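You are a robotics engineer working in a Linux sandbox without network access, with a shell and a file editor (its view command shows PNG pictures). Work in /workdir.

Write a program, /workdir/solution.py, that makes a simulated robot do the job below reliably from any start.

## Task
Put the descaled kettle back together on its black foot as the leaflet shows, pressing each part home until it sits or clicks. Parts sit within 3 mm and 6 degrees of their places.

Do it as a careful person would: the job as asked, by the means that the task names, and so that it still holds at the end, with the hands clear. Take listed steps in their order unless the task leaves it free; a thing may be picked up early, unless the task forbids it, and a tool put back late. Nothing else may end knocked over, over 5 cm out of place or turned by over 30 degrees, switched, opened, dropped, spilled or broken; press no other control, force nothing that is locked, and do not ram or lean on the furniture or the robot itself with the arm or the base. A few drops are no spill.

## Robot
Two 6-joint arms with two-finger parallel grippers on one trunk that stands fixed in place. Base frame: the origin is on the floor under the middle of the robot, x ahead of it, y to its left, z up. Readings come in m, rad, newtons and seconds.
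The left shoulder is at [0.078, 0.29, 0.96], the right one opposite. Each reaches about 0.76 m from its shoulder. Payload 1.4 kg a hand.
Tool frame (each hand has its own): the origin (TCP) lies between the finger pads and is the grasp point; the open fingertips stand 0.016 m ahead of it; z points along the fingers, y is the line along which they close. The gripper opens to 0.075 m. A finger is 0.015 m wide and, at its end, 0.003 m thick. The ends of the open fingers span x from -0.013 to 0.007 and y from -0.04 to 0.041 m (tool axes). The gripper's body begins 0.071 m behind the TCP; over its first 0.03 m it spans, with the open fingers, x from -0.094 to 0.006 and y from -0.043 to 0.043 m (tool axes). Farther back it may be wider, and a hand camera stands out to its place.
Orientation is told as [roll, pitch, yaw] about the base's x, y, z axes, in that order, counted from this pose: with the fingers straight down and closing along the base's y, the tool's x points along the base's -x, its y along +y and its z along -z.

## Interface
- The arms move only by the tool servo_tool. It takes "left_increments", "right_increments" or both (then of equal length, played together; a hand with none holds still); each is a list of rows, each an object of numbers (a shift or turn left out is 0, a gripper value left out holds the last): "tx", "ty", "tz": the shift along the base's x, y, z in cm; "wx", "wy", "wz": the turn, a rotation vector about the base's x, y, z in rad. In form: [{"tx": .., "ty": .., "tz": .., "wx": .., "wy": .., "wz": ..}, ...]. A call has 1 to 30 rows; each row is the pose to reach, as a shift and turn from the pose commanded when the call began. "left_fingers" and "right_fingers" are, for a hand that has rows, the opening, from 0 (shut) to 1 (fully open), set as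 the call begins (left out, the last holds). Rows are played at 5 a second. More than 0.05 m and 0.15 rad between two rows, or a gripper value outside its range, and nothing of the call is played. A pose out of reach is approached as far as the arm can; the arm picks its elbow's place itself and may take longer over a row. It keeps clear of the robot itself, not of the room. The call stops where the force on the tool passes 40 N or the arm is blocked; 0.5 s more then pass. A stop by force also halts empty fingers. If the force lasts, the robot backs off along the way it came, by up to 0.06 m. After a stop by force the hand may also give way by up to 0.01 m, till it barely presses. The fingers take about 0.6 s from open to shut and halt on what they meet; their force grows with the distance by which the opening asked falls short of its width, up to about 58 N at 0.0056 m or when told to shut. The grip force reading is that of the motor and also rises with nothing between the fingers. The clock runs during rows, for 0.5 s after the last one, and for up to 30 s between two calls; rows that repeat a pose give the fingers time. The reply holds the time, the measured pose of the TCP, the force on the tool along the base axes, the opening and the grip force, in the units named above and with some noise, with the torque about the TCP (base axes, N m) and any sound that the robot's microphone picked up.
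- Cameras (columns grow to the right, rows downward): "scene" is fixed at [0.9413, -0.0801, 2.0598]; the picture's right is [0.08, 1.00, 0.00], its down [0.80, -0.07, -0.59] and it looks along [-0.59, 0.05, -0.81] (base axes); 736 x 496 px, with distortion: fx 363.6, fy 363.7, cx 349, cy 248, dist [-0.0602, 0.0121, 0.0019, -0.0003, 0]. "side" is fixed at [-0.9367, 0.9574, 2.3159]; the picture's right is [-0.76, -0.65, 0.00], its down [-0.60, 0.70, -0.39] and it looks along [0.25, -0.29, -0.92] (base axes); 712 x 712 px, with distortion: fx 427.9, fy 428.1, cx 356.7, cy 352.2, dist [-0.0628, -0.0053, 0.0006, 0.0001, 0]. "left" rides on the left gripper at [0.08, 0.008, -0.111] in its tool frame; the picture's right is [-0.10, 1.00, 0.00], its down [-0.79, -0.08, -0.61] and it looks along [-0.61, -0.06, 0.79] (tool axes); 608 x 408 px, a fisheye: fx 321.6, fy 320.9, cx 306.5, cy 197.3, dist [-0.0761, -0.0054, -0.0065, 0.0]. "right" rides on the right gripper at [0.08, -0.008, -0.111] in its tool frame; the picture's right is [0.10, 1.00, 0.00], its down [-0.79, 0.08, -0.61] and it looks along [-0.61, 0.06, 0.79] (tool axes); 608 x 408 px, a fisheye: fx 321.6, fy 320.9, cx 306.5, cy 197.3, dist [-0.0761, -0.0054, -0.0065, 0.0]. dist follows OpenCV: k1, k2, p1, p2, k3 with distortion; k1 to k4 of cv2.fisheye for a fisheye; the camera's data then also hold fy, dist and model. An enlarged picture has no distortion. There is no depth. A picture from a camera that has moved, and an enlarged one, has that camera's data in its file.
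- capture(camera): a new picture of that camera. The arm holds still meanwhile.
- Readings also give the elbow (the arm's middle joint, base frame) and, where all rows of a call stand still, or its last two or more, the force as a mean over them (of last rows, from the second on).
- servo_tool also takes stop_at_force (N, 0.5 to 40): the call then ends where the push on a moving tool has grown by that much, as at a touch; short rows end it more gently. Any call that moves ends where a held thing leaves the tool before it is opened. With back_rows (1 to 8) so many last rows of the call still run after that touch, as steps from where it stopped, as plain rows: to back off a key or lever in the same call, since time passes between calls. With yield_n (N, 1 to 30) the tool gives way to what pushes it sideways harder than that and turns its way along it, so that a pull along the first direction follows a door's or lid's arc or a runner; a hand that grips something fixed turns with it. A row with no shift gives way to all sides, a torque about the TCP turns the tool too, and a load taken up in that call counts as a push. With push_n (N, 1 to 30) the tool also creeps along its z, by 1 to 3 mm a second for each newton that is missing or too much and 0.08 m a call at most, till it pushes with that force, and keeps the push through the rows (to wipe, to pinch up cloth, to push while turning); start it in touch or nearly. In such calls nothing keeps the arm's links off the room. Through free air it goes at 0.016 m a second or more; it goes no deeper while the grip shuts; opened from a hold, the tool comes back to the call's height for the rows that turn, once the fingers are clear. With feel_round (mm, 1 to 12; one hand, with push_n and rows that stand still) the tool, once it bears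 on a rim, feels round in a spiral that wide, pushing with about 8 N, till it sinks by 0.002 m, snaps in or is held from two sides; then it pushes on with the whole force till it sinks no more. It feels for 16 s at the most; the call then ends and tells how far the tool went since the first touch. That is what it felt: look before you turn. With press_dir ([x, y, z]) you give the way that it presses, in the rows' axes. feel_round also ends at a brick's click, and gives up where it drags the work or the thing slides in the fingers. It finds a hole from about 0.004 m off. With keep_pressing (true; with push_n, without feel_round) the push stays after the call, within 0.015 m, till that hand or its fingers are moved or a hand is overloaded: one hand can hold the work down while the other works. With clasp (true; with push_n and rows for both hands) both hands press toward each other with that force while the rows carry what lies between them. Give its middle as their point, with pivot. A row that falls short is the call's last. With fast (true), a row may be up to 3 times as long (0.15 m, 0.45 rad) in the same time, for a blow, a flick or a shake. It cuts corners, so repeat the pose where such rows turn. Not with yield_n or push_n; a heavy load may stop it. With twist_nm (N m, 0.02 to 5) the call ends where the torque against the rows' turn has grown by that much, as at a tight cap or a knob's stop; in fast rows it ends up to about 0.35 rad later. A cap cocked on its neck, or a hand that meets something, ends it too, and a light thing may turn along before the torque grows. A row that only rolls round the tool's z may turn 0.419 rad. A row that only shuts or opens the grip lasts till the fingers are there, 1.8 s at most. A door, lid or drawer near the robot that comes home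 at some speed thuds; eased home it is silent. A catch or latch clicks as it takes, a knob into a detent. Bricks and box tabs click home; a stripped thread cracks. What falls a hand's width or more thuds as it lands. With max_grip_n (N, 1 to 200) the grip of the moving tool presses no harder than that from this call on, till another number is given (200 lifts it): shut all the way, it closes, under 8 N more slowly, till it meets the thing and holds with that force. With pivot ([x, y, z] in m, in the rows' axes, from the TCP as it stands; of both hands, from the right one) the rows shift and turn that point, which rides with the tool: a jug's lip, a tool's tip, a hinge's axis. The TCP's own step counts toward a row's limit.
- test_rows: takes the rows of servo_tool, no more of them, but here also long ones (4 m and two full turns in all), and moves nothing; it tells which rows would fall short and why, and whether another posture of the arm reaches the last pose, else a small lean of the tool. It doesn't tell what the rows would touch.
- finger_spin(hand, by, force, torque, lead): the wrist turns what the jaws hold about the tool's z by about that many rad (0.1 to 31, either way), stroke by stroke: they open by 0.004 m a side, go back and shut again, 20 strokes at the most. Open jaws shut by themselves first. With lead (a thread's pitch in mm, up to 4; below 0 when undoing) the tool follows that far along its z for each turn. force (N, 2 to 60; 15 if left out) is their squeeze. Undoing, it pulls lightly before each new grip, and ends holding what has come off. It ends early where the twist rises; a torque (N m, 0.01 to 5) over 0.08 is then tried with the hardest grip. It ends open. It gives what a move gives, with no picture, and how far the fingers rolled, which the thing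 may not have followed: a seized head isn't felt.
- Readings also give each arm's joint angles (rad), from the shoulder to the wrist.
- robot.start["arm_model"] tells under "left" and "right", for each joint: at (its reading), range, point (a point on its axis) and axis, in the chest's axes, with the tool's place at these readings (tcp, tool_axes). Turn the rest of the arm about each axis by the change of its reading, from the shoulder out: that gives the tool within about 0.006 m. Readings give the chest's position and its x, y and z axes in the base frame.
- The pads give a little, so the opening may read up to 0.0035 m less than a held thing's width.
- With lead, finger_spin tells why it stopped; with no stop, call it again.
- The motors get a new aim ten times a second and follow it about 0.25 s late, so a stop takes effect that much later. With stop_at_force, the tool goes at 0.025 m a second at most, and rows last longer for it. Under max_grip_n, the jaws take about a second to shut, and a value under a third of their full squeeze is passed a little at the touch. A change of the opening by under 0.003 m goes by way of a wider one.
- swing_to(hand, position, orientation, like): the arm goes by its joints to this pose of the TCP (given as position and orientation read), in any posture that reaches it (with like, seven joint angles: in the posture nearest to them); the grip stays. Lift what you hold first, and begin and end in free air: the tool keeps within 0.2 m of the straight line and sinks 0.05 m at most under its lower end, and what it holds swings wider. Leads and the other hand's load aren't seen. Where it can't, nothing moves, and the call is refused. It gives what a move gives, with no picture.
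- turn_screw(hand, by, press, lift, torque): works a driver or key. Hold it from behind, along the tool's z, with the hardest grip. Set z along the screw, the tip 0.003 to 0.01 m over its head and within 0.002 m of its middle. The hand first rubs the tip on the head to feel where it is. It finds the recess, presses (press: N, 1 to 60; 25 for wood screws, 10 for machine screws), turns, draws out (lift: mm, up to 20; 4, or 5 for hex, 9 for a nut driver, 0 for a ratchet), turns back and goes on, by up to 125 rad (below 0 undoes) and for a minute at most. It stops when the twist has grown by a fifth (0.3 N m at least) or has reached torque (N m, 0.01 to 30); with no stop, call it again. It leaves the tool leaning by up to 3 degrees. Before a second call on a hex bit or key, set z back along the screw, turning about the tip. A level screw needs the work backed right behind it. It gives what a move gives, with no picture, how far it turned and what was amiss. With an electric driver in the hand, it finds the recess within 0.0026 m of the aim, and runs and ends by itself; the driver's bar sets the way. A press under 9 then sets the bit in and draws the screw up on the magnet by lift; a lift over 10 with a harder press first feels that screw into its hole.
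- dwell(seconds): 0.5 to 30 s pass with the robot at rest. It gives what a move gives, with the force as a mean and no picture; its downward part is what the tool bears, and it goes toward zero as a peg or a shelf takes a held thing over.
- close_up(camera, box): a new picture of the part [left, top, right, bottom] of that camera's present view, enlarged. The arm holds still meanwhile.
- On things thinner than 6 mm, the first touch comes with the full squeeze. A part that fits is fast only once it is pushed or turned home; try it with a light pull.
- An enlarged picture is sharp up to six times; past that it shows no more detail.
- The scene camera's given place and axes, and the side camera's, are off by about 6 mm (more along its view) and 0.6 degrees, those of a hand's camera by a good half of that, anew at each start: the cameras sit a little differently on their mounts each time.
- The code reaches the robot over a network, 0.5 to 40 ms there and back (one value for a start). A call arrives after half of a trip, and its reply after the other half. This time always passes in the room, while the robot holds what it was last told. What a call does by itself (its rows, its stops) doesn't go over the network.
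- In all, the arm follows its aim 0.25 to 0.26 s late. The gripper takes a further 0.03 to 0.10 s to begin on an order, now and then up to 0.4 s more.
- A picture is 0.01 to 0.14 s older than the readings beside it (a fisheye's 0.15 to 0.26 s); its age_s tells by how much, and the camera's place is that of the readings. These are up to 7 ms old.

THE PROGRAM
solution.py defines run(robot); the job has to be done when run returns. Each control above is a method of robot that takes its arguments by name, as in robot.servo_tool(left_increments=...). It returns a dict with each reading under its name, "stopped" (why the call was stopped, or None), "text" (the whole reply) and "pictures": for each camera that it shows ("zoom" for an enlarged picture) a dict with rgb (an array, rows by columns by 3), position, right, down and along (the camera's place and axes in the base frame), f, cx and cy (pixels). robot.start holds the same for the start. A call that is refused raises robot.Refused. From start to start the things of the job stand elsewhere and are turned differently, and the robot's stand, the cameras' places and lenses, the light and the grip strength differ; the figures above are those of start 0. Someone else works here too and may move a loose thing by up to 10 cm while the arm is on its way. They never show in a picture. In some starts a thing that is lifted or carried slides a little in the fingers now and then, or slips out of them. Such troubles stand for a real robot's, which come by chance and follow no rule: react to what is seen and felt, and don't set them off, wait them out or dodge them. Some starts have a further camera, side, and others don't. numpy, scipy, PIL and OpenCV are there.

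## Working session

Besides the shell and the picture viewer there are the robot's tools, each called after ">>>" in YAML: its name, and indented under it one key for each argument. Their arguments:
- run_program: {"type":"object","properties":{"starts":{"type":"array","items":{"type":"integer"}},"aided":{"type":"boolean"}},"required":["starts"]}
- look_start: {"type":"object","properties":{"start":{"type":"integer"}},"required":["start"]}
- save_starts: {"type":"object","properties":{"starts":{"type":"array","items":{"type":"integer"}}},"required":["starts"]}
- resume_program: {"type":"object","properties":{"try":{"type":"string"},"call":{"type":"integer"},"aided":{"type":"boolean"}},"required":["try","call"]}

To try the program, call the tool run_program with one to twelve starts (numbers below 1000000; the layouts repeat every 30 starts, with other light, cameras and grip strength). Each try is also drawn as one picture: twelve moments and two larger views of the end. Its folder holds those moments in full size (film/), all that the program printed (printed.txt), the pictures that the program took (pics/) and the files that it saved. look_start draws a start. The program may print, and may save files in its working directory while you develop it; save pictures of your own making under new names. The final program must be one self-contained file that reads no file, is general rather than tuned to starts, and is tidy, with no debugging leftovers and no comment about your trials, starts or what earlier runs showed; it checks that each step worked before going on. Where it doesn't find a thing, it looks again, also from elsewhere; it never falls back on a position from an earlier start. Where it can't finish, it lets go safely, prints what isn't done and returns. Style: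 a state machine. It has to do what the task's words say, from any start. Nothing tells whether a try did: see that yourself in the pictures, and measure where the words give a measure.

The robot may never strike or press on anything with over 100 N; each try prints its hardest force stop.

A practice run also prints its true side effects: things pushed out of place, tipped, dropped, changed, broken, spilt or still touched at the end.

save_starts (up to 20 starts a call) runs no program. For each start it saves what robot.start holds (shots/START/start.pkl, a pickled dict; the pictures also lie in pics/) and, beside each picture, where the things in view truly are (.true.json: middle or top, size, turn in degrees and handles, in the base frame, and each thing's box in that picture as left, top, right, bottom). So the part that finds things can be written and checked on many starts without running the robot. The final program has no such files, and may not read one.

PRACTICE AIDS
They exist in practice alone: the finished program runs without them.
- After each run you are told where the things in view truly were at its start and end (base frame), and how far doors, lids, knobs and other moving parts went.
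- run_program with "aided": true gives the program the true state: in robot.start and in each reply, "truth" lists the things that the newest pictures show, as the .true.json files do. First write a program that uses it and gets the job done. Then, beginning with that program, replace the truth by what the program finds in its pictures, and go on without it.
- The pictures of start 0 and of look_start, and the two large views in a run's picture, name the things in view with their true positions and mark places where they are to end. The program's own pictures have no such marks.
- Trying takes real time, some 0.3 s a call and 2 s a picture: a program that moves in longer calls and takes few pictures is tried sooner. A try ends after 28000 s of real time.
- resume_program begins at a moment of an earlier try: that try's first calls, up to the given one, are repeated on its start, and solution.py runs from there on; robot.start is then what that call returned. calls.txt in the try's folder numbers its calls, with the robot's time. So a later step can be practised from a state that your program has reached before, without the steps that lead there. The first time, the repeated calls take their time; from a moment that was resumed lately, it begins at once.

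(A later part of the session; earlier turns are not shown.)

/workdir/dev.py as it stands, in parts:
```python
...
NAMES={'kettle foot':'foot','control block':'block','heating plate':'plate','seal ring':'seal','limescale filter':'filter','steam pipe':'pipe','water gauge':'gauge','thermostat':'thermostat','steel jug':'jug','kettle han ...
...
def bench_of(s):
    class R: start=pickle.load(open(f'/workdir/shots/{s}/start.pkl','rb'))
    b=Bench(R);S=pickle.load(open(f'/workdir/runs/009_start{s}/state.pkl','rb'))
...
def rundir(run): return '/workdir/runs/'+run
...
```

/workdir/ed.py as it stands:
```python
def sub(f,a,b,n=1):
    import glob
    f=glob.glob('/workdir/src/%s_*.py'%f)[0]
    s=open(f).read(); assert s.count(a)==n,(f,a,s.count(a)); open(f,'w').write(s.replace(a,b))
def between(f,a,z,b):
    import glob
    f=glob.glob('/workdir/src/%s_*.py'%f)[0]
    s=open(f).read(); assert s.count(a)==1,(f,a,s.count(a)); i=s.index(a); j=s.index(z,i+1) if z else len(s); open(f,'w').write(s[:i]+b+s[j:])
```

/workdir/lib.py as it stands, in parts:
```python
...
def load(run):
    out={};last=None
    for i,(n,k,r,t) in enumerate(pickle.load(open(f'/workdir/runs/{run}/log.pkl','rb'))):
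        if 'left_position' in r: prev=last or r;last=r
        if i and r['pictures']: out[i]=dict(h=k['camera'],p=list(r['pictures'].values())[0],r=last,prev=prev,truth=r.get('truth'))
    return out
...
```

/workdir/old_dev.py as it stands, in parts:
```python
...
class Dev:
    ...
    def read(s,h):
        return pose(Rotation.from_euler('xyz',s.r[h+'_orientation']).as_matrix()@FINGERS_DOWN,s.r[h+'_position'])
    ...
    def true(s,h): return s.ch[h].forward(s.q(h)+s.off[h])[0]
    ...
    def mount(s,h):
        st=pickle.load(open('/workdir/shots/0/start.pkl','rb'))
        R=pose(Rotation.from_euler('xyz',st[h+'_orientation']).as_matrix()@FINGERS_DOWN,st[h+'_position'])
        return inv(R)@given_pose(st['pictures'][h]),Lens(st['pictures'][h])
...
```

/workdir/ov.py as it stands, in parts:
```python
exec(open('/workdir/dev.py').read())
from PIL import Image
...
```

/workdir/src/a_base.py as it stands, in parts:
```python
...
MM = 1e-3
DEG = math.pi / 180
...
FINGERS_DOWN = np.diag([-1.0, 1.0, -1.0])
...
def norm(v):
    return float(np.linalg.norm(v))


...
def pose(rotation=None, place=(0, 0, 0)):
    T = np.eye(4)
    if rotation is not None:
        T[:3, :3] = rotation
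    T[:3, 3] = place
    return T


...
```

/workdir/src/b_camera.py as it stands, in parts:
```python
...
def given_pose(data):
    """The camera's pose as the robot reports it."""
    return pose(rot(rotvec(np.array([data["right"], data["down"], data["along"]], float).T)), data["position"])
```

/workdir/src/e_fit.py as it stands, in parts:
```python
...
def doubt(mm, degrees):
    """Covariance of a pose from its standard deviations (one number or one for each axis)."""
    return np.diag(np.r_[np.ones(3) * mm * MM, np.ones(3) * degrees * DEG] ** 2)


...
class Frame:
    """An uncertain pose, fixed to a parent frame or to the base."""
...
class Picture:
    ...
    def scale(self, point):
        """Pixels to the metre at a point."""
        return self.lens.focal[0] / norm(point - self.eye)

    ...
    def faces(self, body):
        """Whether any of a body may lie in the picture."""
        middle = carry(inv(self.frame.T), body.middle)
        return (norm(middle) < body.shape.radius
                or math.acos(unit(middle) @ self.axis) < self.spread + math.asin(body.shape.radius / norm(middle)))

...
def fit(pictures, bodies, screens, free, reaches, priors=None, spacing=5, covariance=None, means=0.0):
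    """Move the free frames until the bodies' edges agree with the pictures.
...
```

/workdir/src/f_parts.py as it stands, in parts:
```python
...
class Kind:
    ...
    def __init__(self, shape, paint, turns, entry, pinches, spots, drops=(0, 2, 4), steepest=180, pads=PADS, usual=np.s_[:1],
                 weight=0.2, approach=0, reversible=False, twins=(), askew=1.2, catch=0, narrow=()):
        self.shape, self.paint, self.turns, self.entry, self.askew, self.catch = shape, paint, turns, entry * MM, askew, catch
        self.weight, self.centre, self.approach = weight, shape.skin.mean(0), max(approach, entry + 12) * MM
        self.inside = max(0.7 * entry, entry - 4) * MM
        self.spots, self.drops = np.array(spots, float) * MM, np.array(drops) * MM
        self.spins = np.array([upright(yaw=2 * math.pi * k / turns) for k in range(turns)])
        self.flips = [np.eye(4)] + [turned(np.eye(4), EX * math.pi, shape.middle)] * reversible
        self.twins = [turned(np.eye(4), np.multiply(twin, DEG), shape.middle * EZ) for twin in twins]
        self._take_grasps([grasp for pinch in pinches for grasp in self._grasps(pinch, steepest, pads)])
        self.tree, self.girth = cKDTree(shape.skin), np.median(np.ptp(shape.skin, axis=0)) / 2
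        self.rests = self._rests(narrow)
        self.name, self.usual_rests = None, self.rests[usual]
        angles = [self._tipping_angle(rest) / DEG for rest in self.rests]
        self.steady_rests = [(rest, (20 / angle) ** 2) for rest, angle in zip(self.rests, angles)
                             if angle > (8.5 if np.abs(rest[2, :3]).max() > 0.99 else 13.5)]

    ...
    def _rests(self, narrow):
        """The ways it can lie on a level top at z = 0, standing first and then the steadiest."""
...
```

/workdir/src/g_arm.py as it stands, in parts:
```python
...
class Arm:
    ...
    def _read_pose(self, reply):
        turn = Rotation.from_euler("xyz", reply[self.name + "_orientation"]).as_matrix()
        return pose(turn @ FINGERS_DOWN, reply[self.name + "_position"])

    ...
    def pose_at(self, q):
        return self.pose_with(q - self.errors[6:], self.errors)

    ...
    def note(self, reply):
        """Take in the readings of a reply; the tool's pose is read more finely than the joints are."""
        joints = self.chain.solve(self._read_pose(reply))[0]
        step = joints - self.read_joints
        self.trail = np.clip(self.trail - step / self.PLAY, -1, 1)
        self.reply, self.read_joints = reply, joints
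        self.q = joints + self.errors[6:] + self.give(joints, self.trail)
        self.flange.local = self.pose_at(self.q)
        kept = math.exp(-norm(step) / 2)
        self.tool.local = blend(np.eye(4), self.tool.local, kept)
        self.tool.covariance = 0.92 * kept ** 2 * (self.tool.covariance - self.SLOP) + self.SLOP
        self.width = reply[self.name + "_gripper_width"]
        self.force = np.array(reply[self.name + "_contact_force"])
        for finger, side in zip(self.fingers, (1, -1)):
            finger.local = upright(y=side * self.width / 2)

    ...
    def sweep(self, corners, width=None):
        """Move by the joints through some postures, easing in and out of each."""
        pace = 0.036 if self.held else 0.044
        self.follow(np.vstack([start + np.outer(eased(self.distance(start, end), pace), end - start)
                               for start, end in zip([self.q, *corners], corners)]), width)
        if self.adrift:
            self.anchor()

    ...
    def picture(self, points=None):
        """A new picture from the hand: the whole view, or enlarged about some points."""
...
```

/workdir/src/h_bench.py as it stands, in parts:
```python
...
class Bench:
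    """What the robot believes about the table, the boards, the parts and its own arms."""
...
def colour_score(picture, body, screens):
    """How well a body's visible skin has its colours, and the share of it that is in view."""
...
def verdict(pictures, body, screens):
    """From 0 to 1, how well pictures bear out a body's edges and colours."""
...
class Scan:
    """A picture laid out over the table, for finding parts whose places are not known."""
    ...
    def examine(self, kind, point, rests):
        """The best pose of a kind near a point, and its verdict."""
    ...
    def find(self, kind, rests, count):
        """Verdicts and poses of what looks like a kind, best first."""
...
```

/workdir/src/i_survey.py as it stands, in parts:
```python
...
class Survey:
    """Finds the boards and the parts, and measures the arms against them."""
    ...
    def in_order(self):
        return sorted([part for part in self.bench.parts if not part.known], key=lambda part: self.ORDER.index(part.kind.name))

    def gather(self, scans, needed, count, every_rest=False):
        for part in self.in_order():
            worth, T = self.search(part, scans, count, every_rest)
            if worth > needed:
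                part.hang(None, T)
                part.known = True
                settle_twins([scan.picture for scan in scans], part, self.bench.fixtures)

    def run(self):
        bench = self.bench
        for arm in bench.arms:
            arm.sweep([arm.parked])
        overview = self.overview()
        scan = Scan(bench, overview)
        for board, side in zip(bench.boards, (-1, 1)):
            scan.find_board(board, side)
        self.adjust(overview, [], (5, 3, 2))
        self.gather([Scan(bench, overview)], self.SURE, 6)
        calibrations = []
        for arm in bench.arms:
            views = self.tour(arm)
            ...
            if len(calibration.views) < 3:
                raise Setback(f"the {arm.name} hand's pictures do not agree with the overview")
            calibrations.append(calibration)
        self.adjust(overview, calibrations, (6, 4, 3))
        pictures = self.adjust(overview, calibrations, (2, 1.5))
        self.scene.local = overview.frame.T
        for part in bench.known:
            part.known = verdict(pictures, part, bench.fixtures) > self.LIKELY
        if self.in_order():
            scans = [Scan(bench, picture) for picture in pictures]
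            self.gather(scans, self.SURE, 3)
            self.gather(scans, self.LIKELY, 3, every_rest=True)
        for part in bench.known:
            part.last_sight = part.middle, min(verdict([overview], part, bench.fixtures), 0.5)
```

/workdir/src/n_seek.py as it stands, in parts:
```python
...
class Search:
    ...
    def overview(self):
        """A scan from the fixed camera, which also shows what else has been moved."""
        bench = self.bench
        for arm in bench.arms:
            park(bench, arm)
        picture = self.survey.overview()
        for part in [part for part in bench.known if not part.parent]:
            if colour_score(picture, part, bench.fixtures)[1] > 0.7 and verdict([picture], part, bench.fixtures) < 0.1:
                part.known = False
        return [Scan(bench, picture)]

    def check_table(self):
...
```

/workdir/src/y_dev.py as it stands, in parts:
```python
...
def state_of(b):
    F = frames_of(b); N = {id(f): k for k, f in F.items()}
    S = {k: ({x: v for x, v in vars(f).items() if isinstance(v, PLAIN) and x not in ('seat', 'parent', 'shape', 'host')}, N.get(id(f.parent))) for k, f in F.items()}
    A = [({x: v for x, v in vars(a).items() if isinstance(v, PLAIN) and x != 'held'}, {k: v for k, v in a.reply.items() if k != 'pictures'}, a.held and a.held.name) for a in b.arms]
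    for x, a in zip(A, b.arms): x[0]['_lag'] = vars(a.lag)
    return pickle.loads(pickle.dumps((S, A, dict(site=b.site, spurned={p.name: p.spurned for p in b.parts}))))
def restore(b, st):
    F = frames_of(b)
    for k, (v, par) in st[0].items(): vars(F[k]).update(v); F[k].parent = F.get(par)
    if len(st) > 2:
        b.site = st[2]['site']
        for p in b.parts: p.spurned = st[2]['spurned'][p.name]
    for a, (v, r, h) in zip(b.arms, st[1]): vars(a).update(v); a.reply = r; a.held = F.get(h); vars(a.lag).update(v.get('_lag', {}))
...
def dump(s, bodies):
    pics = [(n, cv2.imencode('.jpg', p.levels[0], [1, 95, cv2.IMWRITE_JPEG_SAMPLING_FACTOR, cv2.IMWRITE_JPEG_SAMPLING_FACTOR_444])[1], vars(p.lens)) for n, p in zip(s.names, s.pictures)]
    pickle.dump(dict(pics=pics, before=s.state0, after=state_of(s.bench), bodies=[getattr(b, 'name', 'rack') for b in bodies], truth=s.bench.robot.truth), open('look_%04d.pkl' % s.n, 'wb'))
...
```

View /tmp/a.png

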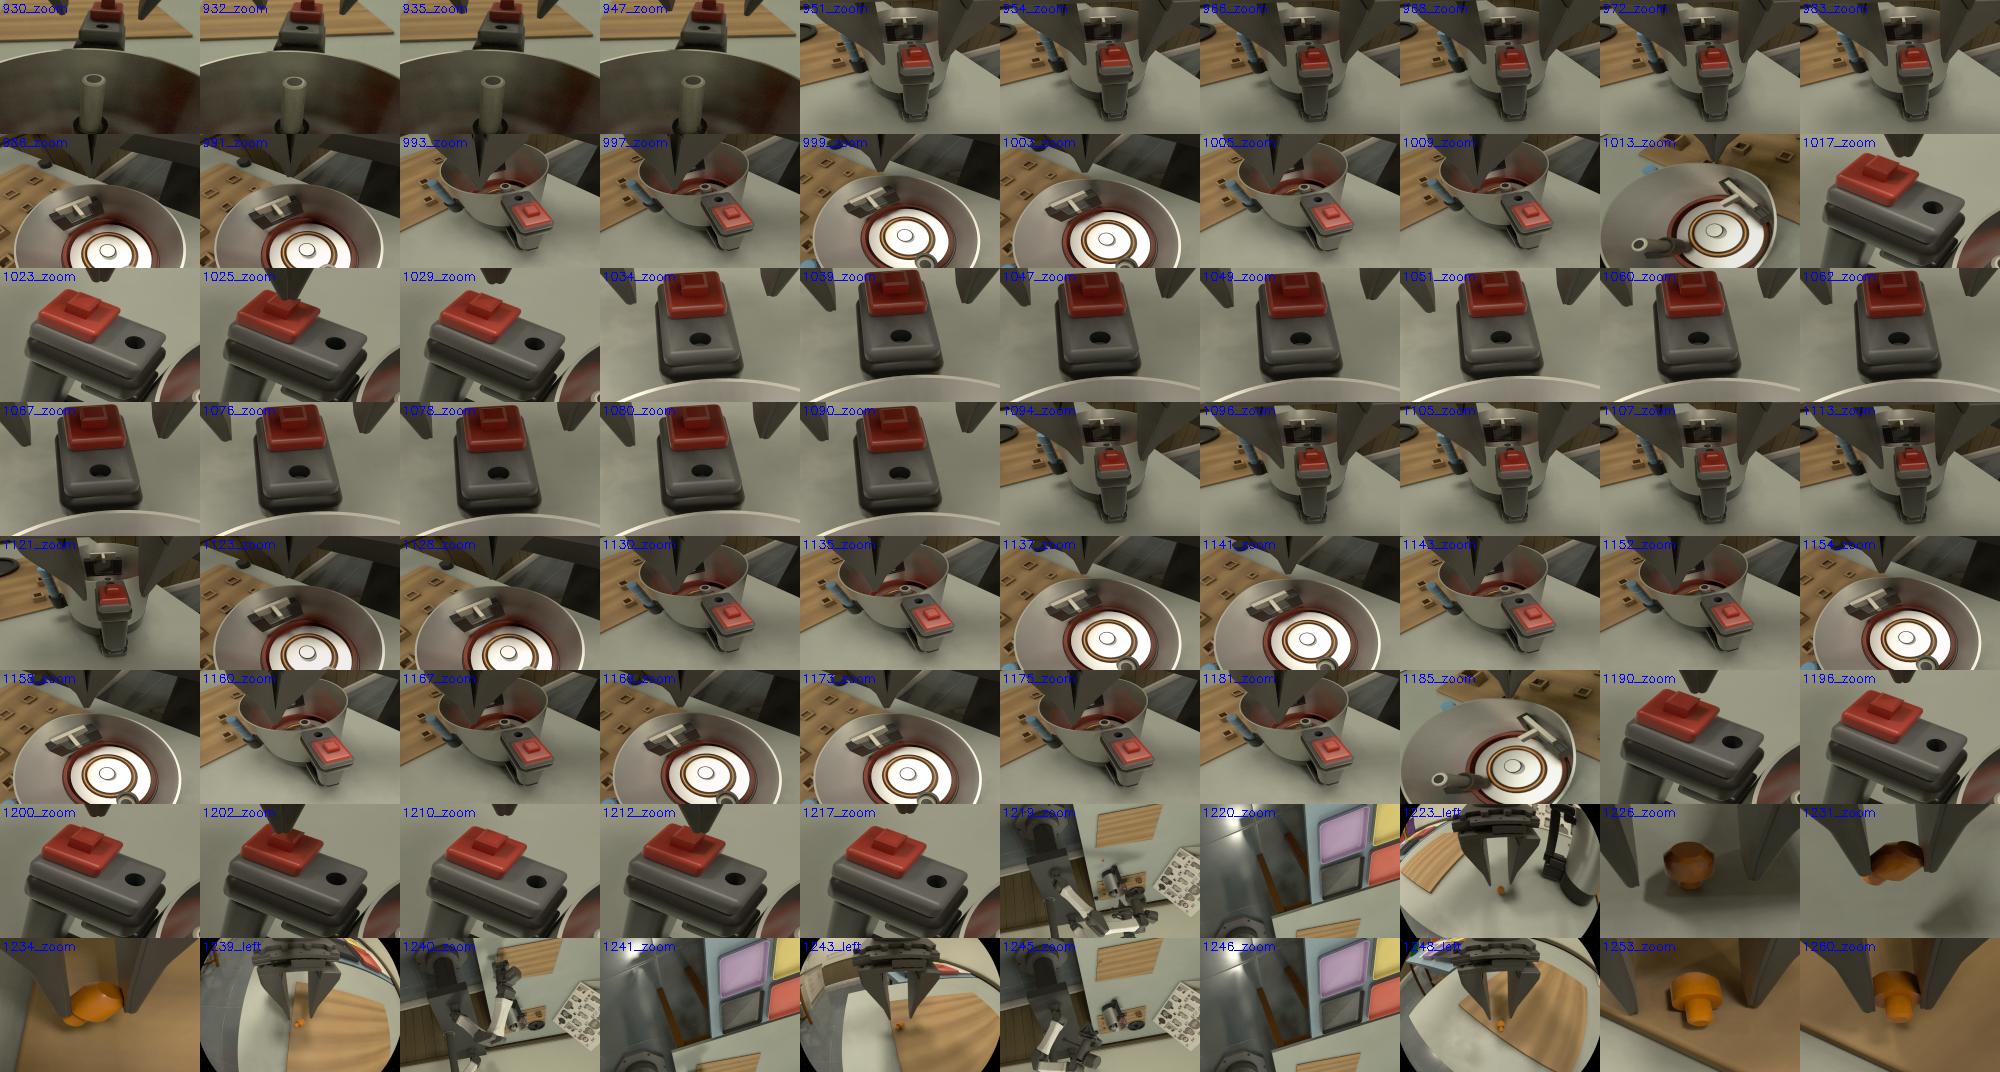

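```bash
cd /workdir && sed -n 1,139p src/l_eyes.py; sed -n 175,233p src/g_arm.py; sed -n 257,320p src/g_arm.py; grep -n "def score" -A8 src/e_fit.py;  grep -n "def support" -A14 src/e_fit.py
```

```text
# ------------------------------------------------------------- close looks

CUBE = np.vstack([np.eye(3), -np.eye(3)])
PINCH = np.array([0, 0, 7]) * MM


def around(body, margin):
    """Points that frame a body with a margin."""
    skin = body.shape.skin[body.shape.skin_rank < 80 / len(body.shape.skin)]
    return (carry(body.T, skin)[:, None] + CUBE * margin).reshape(-1, 3)


def slide_doubt(part, mm, degrees):
    """Covariance of a held part for a slide along the pads and a turn about the pinch."""
    back = inv(part.local)
    A = np.kron(np.eye(2), back[:3, :3])
    A[:3, 3:] = skew(carry(back, PINCH)) @ back[:3, :3]
    return A @ doubt(np.array([1, 0.3, 1]) * mm, np.array([0.5, 1, 0.5]) * degrees) @ A.T


class Look:
    """Pictures from one or both hands, enlarged about some points, and the poses that they put right."""

    NEAR = (3.5, 2.2, 1.4, 0.9, 0.6)
    WIDE = (11, 8, 5.5) + NEAR
    SEEN = 0.28
    CELL = 0.025

    def __init__(self, bench, arms, points=None):
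        self.bench, self.tools = bench, [arm.tool for arm in arms]
        self.pictures = [arm.picture(points) for arm in arms]
        self.bodies, self.before, self.results = [], {}, []
        for picture in self.pictures:
            picture.shade = SHADE

    def verdict(self, body):
        return verdict(self.pictures, body, self.bench.screens)

    def least_verdict(self, bodies):
        """The best verdict on any of some bodies, in the picture where that is worst; a picture that hides them has no say."""
        screens = self.bench.screens
        verdicts = [[verdict([picture], body, screens) for body in bodies if colour_score(picture, body, screens)[1] > 0.3]
                    for picture in self.pictures]
        return min([max(each) for each in verdicts if each], default=0.5)

    @staticmethod
    def _adopt(belief):
        for frame, state in belief.items():
            frame.local, frame.covariance = state

    @staticmethod
    def _eased(slop, covariance):
        """A hand's likely slop: the less sure the last one has become, the nearer to none."""
        return blend(np.eye(4), slop, max(0.75, 1 - 0.5 * np.trace(covariance[:3, :3]) / np.trace(Arm.SLOP[:3, :3])))

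    def _attempt(self, guess, reaches):
        frames, middle = list(self.before), self.bodies[0].middle
        self._adopt(guess)
        priors = [self._eased(*self.before[frame]) if frame in self.tools else frame.local for frame in frames]
        matches, covariance = fit(self.pictures, self.bodies, self.bench.screens, frames, reaches, priors)
        unseen = min(abs((self.bodies[0].middle - middle) @ unit(middle - picture.eye)) for picture in self.pictures)
        others = [match for match in matches if match.body is not self.bodies[0]] or matches
        worth = (score(others) + score(matches, self.bodies[0])) / 2 * np.interp(unseen, (0, 7 * MM), (1, 0.88))
        worth -= 0.04 * (reaches != self.NEAR)
        self.results.append((worth, {frame: (frame.local, covariance[6 * i:6 * i + 6, 6 * i:6 * i + 6])
                                     for i, frame in enumerate(frames)}))
        self._adopt(self.before)

    def fit(self, bodies, free, guesses=()):
        """Fit some frames and the hands' own slop, as they stand and then by each guess at what has changed.

        A guess gives frames other poses and covariances; it has to do clearly better to be believed, the
        more so if it moves the first body along the line of sight. The frames keep what has been learnt of them.
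        """
        self.bodies, self.results = bodies, []
        self.before = {frame: (frame.local, frame.covariance) for frame in free + self.tools}
        self._attempt({}, self.NEAR)
        self._attempt({}, self.WIDE)
        self.consider(guesses, self.WIDE[1:])

    def consider(self, guesses, reaches=WIDE[2:]):
        """Add further guesses to the last fit."""
        self._adopt(self.before)
        for guess in guesses:
            self._attempt(guess, reaches)
        self._adopt(max(self.results, key=lambda result: result[0])[1])

    def _displacement(self, picture, bodies):
        """The shift across a picture's view after which some bodies' outlines suit it best."""
        middle = bodies[0].middle
        edges = picture.edges(middle, 2 * MM)
        outline = outline_of(picture, bodies, self.bench.screens, 2 * edges.stride)
        slid, _ = edges.slide(*outline, self.CELL * picture.scale(middle))
        return picture.eye + picture.rays(picture.pixels(middle) + slid) * norm(middle - picture.eye) - middle

    def realignments(self, bodies, riders):
        """Guesses at where the hands are: by how each sees some bodies, or by how the second sees what rides with the first."""
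        choices = [[-self._displacement(picture, bodies) for picture in self.pictures]]
        for picture, shift in zip(self.pictures[1:], choices[0][1:]):
            across, along = shift + self._displacement(picture, riders), unit(bodies[0].middle - picture.eye)
            choices += [[across + along * depth * MM, shift] for depth in (0, -9, 9)]
        return [{tool: (inv(tool.parent.T) @ shifted(tool.T, shift), 2 * Arm.SLOP) for tool, shift in zip(self.tools, shifts)}
                for shifts in choices]

    def scout(self, frame, bodies, poses, axes):
        """Of some poses of a frame, each shifted a little along two axes, those where its bodies best suit each picture."""
        pitch = np.clip(bodies[0].shape.radius / 14, MM, 2.1 * MM)
        steps = np.arange(-round(self.CELL / 2 / pitch), round(self.CELL / 2 / pitch) + 1) * pitch
        shifts = np.array(list(itertools.product(steps, steps))) @ axes
        screens = [screen for screen in self.bench.screens if frame not in screen.line()]
        for picture in self.pictures:
            finds = []
            for T in poses:
                there = Frame(T)
                moved = [Frame(inv(frame.T) @ body.T, there, shape=body.shape) for body in bodies]
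                if picture.faces(moved[0]):
                    edges = picture.edges(moved[0].middle, 1.5 * pitch)
                    worths = edges.agreement(*outline_of(picture, moved, moved, 4 * edges.stride), shifts)
                    there.local = shifted(T, shifts[worths.argmax()])
                    colour, seen = colour_score(picture, moved[0], screens)
                    finds.append((worths.max() * (0.3 + 0.7 * colour) * min(1.0, 2 * seen), there.local))
            for _, T in sorted(finds, key=lambda find: -find[0])[:4 // len(self.pictures)]:
                yield frame.local @ inv(frame.T) @ T

    def shoves(self, frame, bodies, reach):
        """Guesses at where a thing that stands on the table may have been pushed to, and how it may have been turned."""
        bench, steps, level = self.bench, np.arange(-reach, reach + MM, self.CELL), np.array([EX, EY])
        others = [body for body in bench.lying if frame not in body.line()]
        shifts = np.array([shift for shift in itertools.product(steps, steps, [0]) if norm(shift) < reach + self.CELL / 2])
        shifts[:, 2] = bench.ground(frame.middle + shifts) - bench.ground(frame.middle)
        places = [T for T in self.scout(frame, bodies, [shifted(frame.T, shift) for shift in shifts], level)
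                  if all(norm(carry(T, frame.shape.middle) - body.middle) > body.kind.girth for body in others)]
        turns = [turned(T, EZ * turn, T[:3, 3] if T[2, 2] > 0.9 else carry(T, frame.shape.middle))
                 for T in places[:3] for turn in steps / self.CELL * 9 * DEG]
        for T in self.scout(frame, bodies, turns, level):
            yield {frame: (T, into(T, doubt((4, 4, 1), (0.5, 0.5, 8))))}

        while aims:
            shift, turn = gap(self.aim, aims[0])
            count = math.ceil(max(norm(shift) / 0.045, norm(turn) / 0.14))
            aims = [blend(self.aim, aims[0], k / count) for k in range(1, count)] + aims
            steps = [gap(self.aim, aim) for aim in aims[:30]]
            rows = [dict(zip(("tx", "ty", "tz", "wx", "wy", "wz"), np.r_[shift * 100, turn].round(5).tolist()))
                    for shift, turn in steps]
            reply = self._call("servo_tool", **{self.name + "_increments": rows}, **options)
            bumped = "leant on" in reply["text"] and "leant on" not in self.reply["text"]
            self.note(reply)
            self.aim, aims = aims[len(rows) - 1], aims[len(rows):]
            if reply["stopped"] or "out of reach" in reply["text"]:
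                self.aim, self.adrift = self._read_pose(reply), True
            if reply["stopped"]:
                raise Setback(f"the {self.name} arm was stopped: {reply['stopped']}")
            if "meet the other arm" in reply["text"]:
                raise Crowded(f"the {self.name} arm is hindered by the other")
            if bumped:
                raise Awkward(f"the {self.name} arm has touched something")

    def lead(self, q, force, point):
        """How far beyond their places the joints must aim to bring a force to bear at a point of the tool."""
        T, points, axes = self.chain.forward(q)
        return np.cross(axes, carry(T, point) - points) @ force / self.STIFFNESS

    def follow(self, path, width=None, leads=None):
        """Go through joint angles, aiming ahead by their lag. Further leads mean that the hand is in touch."""
        aims, way, trail, first = [], np.zeros(6), self.trail, self.read_joints
        for before, q, lead in zip([self.q, *path], path, np.broadcast_to(0.0 if leads is None else leads, np.shape(path))):
            way = np.clip(way + (q - before) / 8e-4, -1, 1)
            trail = np.where(np.abs(way) > 0.6, -np.sign(way), trail)
            read = q - self.errors[6:] - self.give(q - self.errors[6:], trail) + self.lag.expect(way)
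            if self.held:
                lead = lead + self.lead(q, EZ * self.held.kind.weight, carry(self.held.local, self.held.kind.centre))
            aims.append(self.chain.forward(read + lead)[0])
        self._play(aims + aims[-1:], width)
        moved = self.read_joints - first
        self.lag.forget(0.02 + min(norm(moved), 1))
        if leads is None and not self.adrift:
            gearing = np.linalg.norm(np.linalg.pinv(self.chain.jacobian(self.q, np.zeros(3)))[:, :3], axis=1)
            noise = np.hypot(0.002, 0.9 * MM * gearing)
            way = np.where(np.abs(way) > 0.9, way, np.sign(moved) * (np.abs(moved) > 2 * noise))
            self.lag.learn(way, read - self.read_joints, noise)
        else:
            self.tool.covariance = self.SLOP

    def line_to(self, T, pace):
        """Joint angles that take the tool along a straight line."""
        start, end = self.flange.T, T @ inv(self.tool.local)
        shift, turn = gap(start, end)
        shares = eased(max(norm(shift), 0.2 * norm(turn)), pace)
        path, margins = self.solve(np.array([blend(start, end, share) for share in shares]))
        if margins[-1] < -0.15:
            raise Setback(f"the {self.name} arm cannot reach that far")
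        return self.within_limits(path)

    def glide(self, T, pace=0.01, width=None):
        self.follow(self.line_to(T, pace), width)


    def withdraw(self, shift):
        """Move out of touch."""
        self.follow(self.line_to(shifted(self.tool.T, shift), 6 * MM), leads=0.0)

    def settle(self, T, slack, point=(0, 0, 0)):
        """Correct, with as few joints as will do, until a point of the tool is within a slack of where a
        pose would have it: sideways and in height (mm), and in tilt and heading (degrees)."""
        slack = np.take(slack, [0, 0, 1, 2, 2, 3]) * np.repeat([MM, DEG], 3)
        for attempt in range(8):
            miss = np.r_[carry(T, point) - carry(self.tool.T, point), gap(self.tool.T, T)[1]] / slack
            if max(norm(miss[:2]), *np.abs(miss[2:])) < 1 + 0.06 * attempt:
                break
            if norm((miss * slack)[:3]) > 5 * MM or norm((miss * slack)[3:]) > 3 * DEG:
                self.glide(T, 6 * MM)
                continue
            J = self.chain.jacobian(self.q, point) / slack[:, None]
            steps = [np.linalg.lstsq(np.vstack([J * team, 60 * np.eye(6)]), np.r_[miss, np.zeros(6)])[0] for team in self.TEAMS]
            costs = [norm(miss - J @ step) ** 2 + norm(self.UNSTEADY[team] / 1.5 / slack[0]) ** 2
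                     for step, team in zip(steps, self.TEAMS)]
            self.follow(self.q + np.outer(eased(MM, 1), steps[np.argmin(costs)]))

    def sweep(self, corners, width=None):
        """Move by the joints through some postures, easing in and out of each."""
        pace = 0.036 if self.held else 0.044
        self.follow(np.vstack([start + np.outer(eased(self.distance(start, end), pace), end - start)
                               for start, end in zip([self.q, *corners], corners)]), width)
        if self.adrift:
            self.anchor()

    def anchor(self):
        """Make sure of the commanded pose, from which rows count, after a row has fallen short."""
        reading = {key: self.reply[f"{self.name}_{key}"] for key in ("position", "orientation")}
        aim = self._read_pose(self.reply)
        try:
            self.note(self._call("swing_to", hand=self.name, like=self.reply[self.name + "_joint angles"], **reading))
        except self.robot.Refused:
            return
        self.aim, self.adrift = aim, False

    def set_fingers(self, width, **options):
        self._play([self.aim] * 2, width, **options)

    def picture(self, points=None):
        """A new picture from the hand: the whole view, or enlarged about some points."""
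        if points is None:
            return Picture(self._call("capture", camera=self.name)["pictures"][self.name], self.camera, self.white)
        pixels = np.clip(self.lens.pixels(carry(inv(self.camera.T), points)), 0, self.lens.size - 1)
        half = np.clip(np.ptp(pixels, axis=0).max() / 2, 50, self.lens.size[1] / 2 - 2)
        middle = np.clip((pixels.min(0) + pixels.max(0)) / 2, half, self.lens.size - 1 - half)
        box = [int(value) for value in (*(middle - half), *(middle + half))]
        return Picture(self._call("close_up", camera=self.name, box=box)["pictures"]["zoom"], self.camera, self.white)

    def posture(self, x, y, z, yaw=0, pitch=0, lean=0):
        """Joint angles for a tool pose told for the left arm, mirrored for the right (angles in degrees)."""
        place = np.array([x, self.side * y, z])
        out = unit((place - self.chain.points[0]) * (1, 1, 0))
        turn = rot(np.cross(out, EZ) * pitch * DEG) @ rot(out * self.side * lean * DEG) @ rot(EZ * self.side * yaw * DEG)
        return self.within_limits(self.solve(pose(turn @ FINGERS_DOWN, place))[0])

    @property
    def parked(self):
        return self.posture(0.2, 0.36, 1.08, 23, 40)
241:def score(matches, body=None):
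242-    """The share of a body's visible edges that the pictures bear out."""
243-    sums = np.sum([(1e-9, 0)] + [m.support() for m in matches if body is None or m.body is body], axis=0)
244-    return sums[1] / sums[0]
245-
246-
247-class EdgeMap:
248-    """How strongly a picture shows edges of each direction, for sliding outlines across it."""
249-
193:    def support(self, beyond=0.0):
194-        """Length (pixels) of the visible edges beyond a radius of the body, and how much of it the picture bears out."""
195-        if not self.count:
196-            return 0.0, 0.0
197-        agree = (self.quality * np.exp(-0.5 * np.minimum((self.misses()[2] / (1.6 * self.grain)) ** 2, 60))).max(1)
198-        border = self.outline | (self.body.shape.kind[self.index] == Shape.MARK)
199-        weight = self.share * np.where(border, 1, 0.4) * (np.hypot(*self.body.shape.core[self.index, :2].T) >= beyond)
200-        return float(weight.sum()), float(weight @ np.minimum(agree / np.where(border, 0.7, 0.45), 1))
201-
202-
203-def levers(frame, points, gradient):
204-    """How the residuals change with a small shift and turn of a frame that carries the points."""
205-    T = frame.T
206-    return np.hstack([gradient @ T[:3, :3], np.cross(points - T[:3, 3], gradient) @ T[:3, :3]])
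207-
```

```bash
cd /workdir && cat > rp.py <<'E'
exec(open('/workdir/dev.py').read())
from PIL import Image
class Replay:
    class Refused(Exception): pass
    def __init__(s,run):
        st=int(run.split('start')[1]);f=rundir(run)+'/start.pkl'
        s.start=pickle.load(open(f if os.path.exists(f) else f'/workdir/shots/{st}/start.pkl','rb'))
        s.files=sorted(glob.glob(rundir(run)+'/pics/*.png'),key=lambda f:int(f.split('/')[-1].split('_')[0]));s.files=[f for f in s.files if '/000_' not in f];s.i=0
        s.r={k:v for k,v in s.start.items() if k!='pictures'};s.r.update(text='',stopped=None)
        s.mount={n:inv(pose(Rotation.from_euler('xyz',s.r[n+'_orientation']).as_matrix()@FINGERS_DOWN,s.r[n+'_position']))@given_pose(s.start['pictures'][n]) for n in ('left','right')}
    def data(s,i): return json.load(open(s.files[i][:-3]+'json'))
    def seek(s,n): s.i=[int(f.split('/')[-1].split('_')[0]) for f in s.files].index(n)
    def put(s,n):
        d=s.data(s.i)
        if d['position'][2]<1.35:
            T=given_pose(d)@inv(s.mount[n]);s.r[n+'_position']=T[:3,3];s.r[n+'_orientation']=Rotation.from_matrix(T[:3,:3]@FINGERS_DOWN.T).as_euler('xyz')
        return dict(s.r)
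    def servo_tool(s,**k):
        n='left' if 'left_increments' in k else 'right'
        if n+'_fingers' in k: s.r[n+'_gripper_width']=k[n+'_fingers']*.075
        return s.put(n)
    def capture(s,camera,box=None):
        d=s.data(s.i);d['rgb']=np.array(Image.open(s.files[s.i]).convert('RGB'));s.i+=1
        return dict(s.r,pictures={camera:d,'zoom':d})
    close_up=capture
def surveyed(run,cache=True):
    b=Bench(Replay(run));b.P={p.name:p for p in b.parts};f='/tmp/sv_%s.pkl'%run
    if cache and os.path.exists(f): restore(b,pickle.load(open(f,'rb')));return b
    Survey(b).run()
    for a in b.arms: a.q=a.parked;a.flange.local=a.pose_at(a.q)
    pickle.dump(state_of(b),open(f,'wb'));return b
def things(s):
    o={}
    for f in glob.glob(f'/workdir/shots/{s%30}/pics/*.true.json'):
        for t in json.load(open(f))['things']: o[t['name'],tuple(t['centre'])]=t
    return list(o.values())
if sys.argv[0].endswith('rp.py'):
  for run in sys.argv[1:]:
    run=run.replace(':','_start');t=time.time();b=surveyed(run,False);o=[]
    for x in things(int(run.split('start')[1])):
        c=[p for p in b.parts if p.kind.name==NAMES.get(x['name'])]
        if not c: continue
        p=min(c,key=lambda p:norm(p.middle-x['centre'])+(not p.known));tilt=math.acos(np.clip(p.T[2,2],-1,1))/DEG
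        if not p.known: o.append(x['name']+' UNKNOWN')
        elif norm(p.middle-x['centre'])>.02 or abs(tilt-x['tilt'])>12: o.append('%s off %.0f tilt %.0f/%d'%(p.name,norm(p.middle-x['centre'])/MM,tilt,x['tilt']))
    print(run,'%.0fs'%(time.time()-t),o,flush=True)
E
(python3 rp.py 037:20 037:22 037:24 037:26 037:28 > /tmp/p0.txt 2>&1 & python3 rp.py 037:21 037:23 037:25 037:27 037:29 > /tmp/p1.txt 2>&1; wait); cat /tmp/p0.txt /tmp/p1.txt
```

```text
037_start20 25s []
037_start22 20s ['first thermostat off 20 tilt 0/0', 'handle off 20 tilt 90/94', 'rocker cap off 20 tilt 1/180']
037_start24 17s []
037_start26 21s ['handle off 23 tilt 90/91']
037_start28 17s []
037_start21 12s []
037_start23 30s []
037_start25 10s []
037_start27 30s []
037_start29 9s ['rocker cap off 4 tilt 1/45']
```

```bash
cd /workdir && PYTHONPATH=. python3 - <<'E'
from ed import *
sub('i','''    def run(self):
        bench = self.bench
        for arm in bench.arms:
            arm.sweep([arm.parked])
''','''    def settle_rest(self, part, scans):
        """Try a small part in each way that it can lie, as it looks much alike in several; keep the one borne out best."""
        screens = [body for body in self.bench.fixtures if body is not part]
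        scans = [scan for scan in scans if scan.picture.faces(part) and colour_score(scan.picture, part, screens)[1] > 0.6]
        if part.kind.small and scans:
            pictures = [scan.picture for scan in scans]
            sharpest = sorted(scans, key=lambda scan: -scan.picture.scale(part.middle))[:2]
            finds = [scan.examine(part.kind, part.middle, [rest]) for scan in sharpest for rest in part.kind.rests]
            poses = [part.T] + [T for worth, T in sorted(finds, key=lambda find: -find[0])[:5] if worth > 0]
            bodies = [Frame(T, None, doubt(3, 4), part.shape) for T in poses]
            for body in bodies[1:]:
                fit(pictures, [body], screens, [body], (4, 2.5, 1.5, 1), spacing=3)
            worths = [verdict(pictures, body, screens) + 0.04 * (body is bodies[0]) for body in bodies]
            if DBG: print('   ',part.name,' '.join('%.0f:%.2f'%(math.acos(np.clip(b.T[2,2],-1,1))/DEG,w) for b,w in zip(bodies,worths)))
            part.local = bodies[np.argmax(worths)].T

    def run(self):
        bench = self.bench
        for arm in bench.arms:
            arm.sweep([arm.parked])
''')
sub('i','''        if self.in_order():
            scans = [Scan(bench, picture) for picture in pictures]
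            self.gather(scans, self.SURE, 3)
            self.gather(scans, self.LIKELY, 3, every_rest=True)
        for part in bench.known:
''','''        scans = [Scan(bench, picture) for picture in pictures]
        self.gather(scans, self.SURE, 3)
        self.gather(scans, self.LIKELY, 3, every_rest=True)
        for part in bench.known:
            self.settle_rest(part, scans)
''')
sub('i','''            finds = [scan.examine(part.kind, part.middle, [rest]) for scan in sharpest for rest in part.kind.rests]
''','''            part.known = False
            finds = [scan.examine(part.kind, part.middle, [rest]) for scan in sharpest for rest in part.kind.rests]
''')
sub('i','''            part.local = bodies[np.argmax(worths)].T
''','''            part.local, part.known = bodies[np.argmax(worths)].T, True
''')
sub('f','''        self.rests = self._rests(narrow)
''','''        self.rests, self.small = self._rests(narrow), shape.radius < 0.03
''')
sub('f','''                             if angle > (8.5 if np.abs(rest[2, :3]).max() > 0.99 else 13.5)]''','''                             if angle > (8.5 if np.abs(rest[2, :3]).max() > 0.99 else 12 if abs(rest[2, 2]) < 0.02 else 13.5)]''')
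E
echo "DBG=1" >> dev.py; (python3 rp.py 037:20 037:22 037:24 037:26 > /tmp/p0.txt 2>&1 & python3 rp.py 037:27 037:29 037:28 034:95 > /tmp/p1.txt 2>&1; wait); cat /tmp/p0.txt /tmp/p1.txt
```

```text
    first thermostat 0:0.76 1:0.72 1:0.71 72:0.58 67:0.55 91:0.39
    second thermostat 1:0.67 1:0.63 1:0.62 69:0.52 75:0.43 91:0.40
    switch block 89:0.71 89:0.67 89:0.66 83:0.39 82:0.31 85:0.31
    rocker cap 0:0.77 50:0.53 50:0.51 2:0.56 52:0.39 48:0.55
    pilot lens 0:0.75 1:0.71 1:0.70 178:0.61 91:0.40 89:0.34
    knob 21:0.81 94:0.49 18:0.76 15:0.73 88:0.43 162:0.56
037_start20 31s []
    first thermostat 0:0.71 70:0.57 2:0.66 86:0.49 69:0.52 2:0.68
    second thermostat 0:0.61 1:0.56 0:0.56 73:0.43 70:0.45 90:0.37
    switch block 0:0.83 0:0.79 0:0.79 179:0.42 31:0.43 33:0.49
    rocker cap 1:0.84 180:0.80 49:0.51 55:0.47 50:0.47 0:0.49
    pilot lens 0:0.83 1:0.80 1:0.79 179:0.61 87:0.26 88:0.39
    knob 0:0.85 1:0.82 178:0.63 88:0.51 1:0.81 178:0.64
037_start22 26s ['first thermostat off 20 tilt 0/0', 'handle off 20 tilt 90/94', 'rocker cap off 20 tilt 1/180']
    first thermostat 1:0.66 5:0.65 67:0.46 1:0.65 94:0.44 75:0.40
    second thermostat 0:0.67 178:0.32 1:0.61 1:0.62 67:0.49 68:0.45
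    switch block 1:0.81 1:0.78 2:0.78 177:0.41 175:0.45 30:0.31
    rocker cap 0:0.80 1:0.76 50:0.58 0:0.76 49:0.58 46:0.69
    pilot lens 1:0.64 3:0.64 178:0.52 178:0.53 88:0.45 2:0.64
    knob 26:0.88 26:0.85 81:0.54 84:0.55 22:0.82 158:0.61
037_start24 24s []
    first thermostat 0:0.66 0:0.62 71:0.37 90:0.43 178:0.33 88:0.38
    second thermostat 180:0.60 180:0.55 180:0.56 92:0.21 74:0.13 91:0.15
    switch block 0:0.74 0:0.69 0:0.69 177:0.24 52:0.38 51:0.40
    rocker cap 1:0.81 50:0.63 1:0.76 57:0.51 46:0.54 1:0.76
    pilot lens 1:0.76 2:0.72 87:0.49 179:0.58 2:0.72 179:0.56
    knob 0:0.75 1:0.71 0:0.72 103:0.43 83:0.46 179:0.53
037_start26 27s ['handle off 23 tilt 90/91']
    first thermostat 1:0.71 1:0.67 69:0.60 1:0.66 83:0.51 65:0.46
    second thermostat 1:0.69 85:0.38 68:0.49 179:0.06 0:0.64 69:0.52
    switch block 0:0.81 1:0.77 1:0.77 13:0.59 26:0.48 177:0.58
    rocker cap 90:0.79 90:0.75 91:0.69 90:0.75 91:0.69 49:0.39
    pilot lens 1:0.87 6:0.88 173:0.77 88:0.57 175:0.71 93:0.57
    knob 0:0.53 0:0.49 89:0.34 88:0.37 179:0.38 0:0.49
037_start27 37s []
    first thermostat 1:0.75 2:0.71 71:0.56 1:0.72 88:0.43 73:0.53
    second thermostat 1:0.56 1:0.53 1:0.53 71:0.48 73:0.33 83:0.44
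    switch block 0:0.79 0:0.75 2:0.73 1:0.74 170:0.41 97:0.32
    rocker cap 1:0.52 47:0.85 55:0.54 46:0.84 3:0.53 47:0.57
    pilot lens 1:0.85 2:0.82 88:0.58 90:0.44 179:0.77 2:0.82
    knob 0:0.89 0:0.85 0:0.85 87:0.61 179:0.67 179:0.66
037_start29 16s []
    first thermostat 1:0.59 0:0.55 1:0.55 70:0.42 72:0.44 85:0.35
    second thermostat 0:0.55 1:0.51 0:0.51 68:0.42 88:0.35 68:0.41
    switch block 0:0.78 1:0.75 1:0.75 26:0.46 16:0.53 173:0.45
    rocker cap 1:0.63 49:0.50 1:0.45 51:0.41 49:0.48 60:0.40
    pilot lens 1:0.68 2:0.64 1:0.67 179:0.56 89:0.46 179:0.54
    knob 1:0.99 1:0.95 1:0.96 179:0.71 92:0.51 179:0.71
037_start28 23s []
    first thermostat 1:0.69 1:0.66 70:0.53 86:0.50 1:0.66 70:0.49
    second thermostat 1:0.61 1:0.58 4:0.58 69:0.42 75:0.28 83:0.43
    switch block 52:0.69 51:0.65 52:0.65 3:0.36 37:0.32 77:0.48
    rocker cap 1:0.68 2:0.64 49:0.51 52:0.46 178:0.31 49:0.44
    pilot lens 1:0.64 7:0.62 168:0.58 84:0.42 178:0.53 7:0.62
    knob 1:0.83 1:0.72 4:0.82 97:0.54 91:0.48 179:0.57
034_start95 31s ['control block off 6 tilt 164/16']
```

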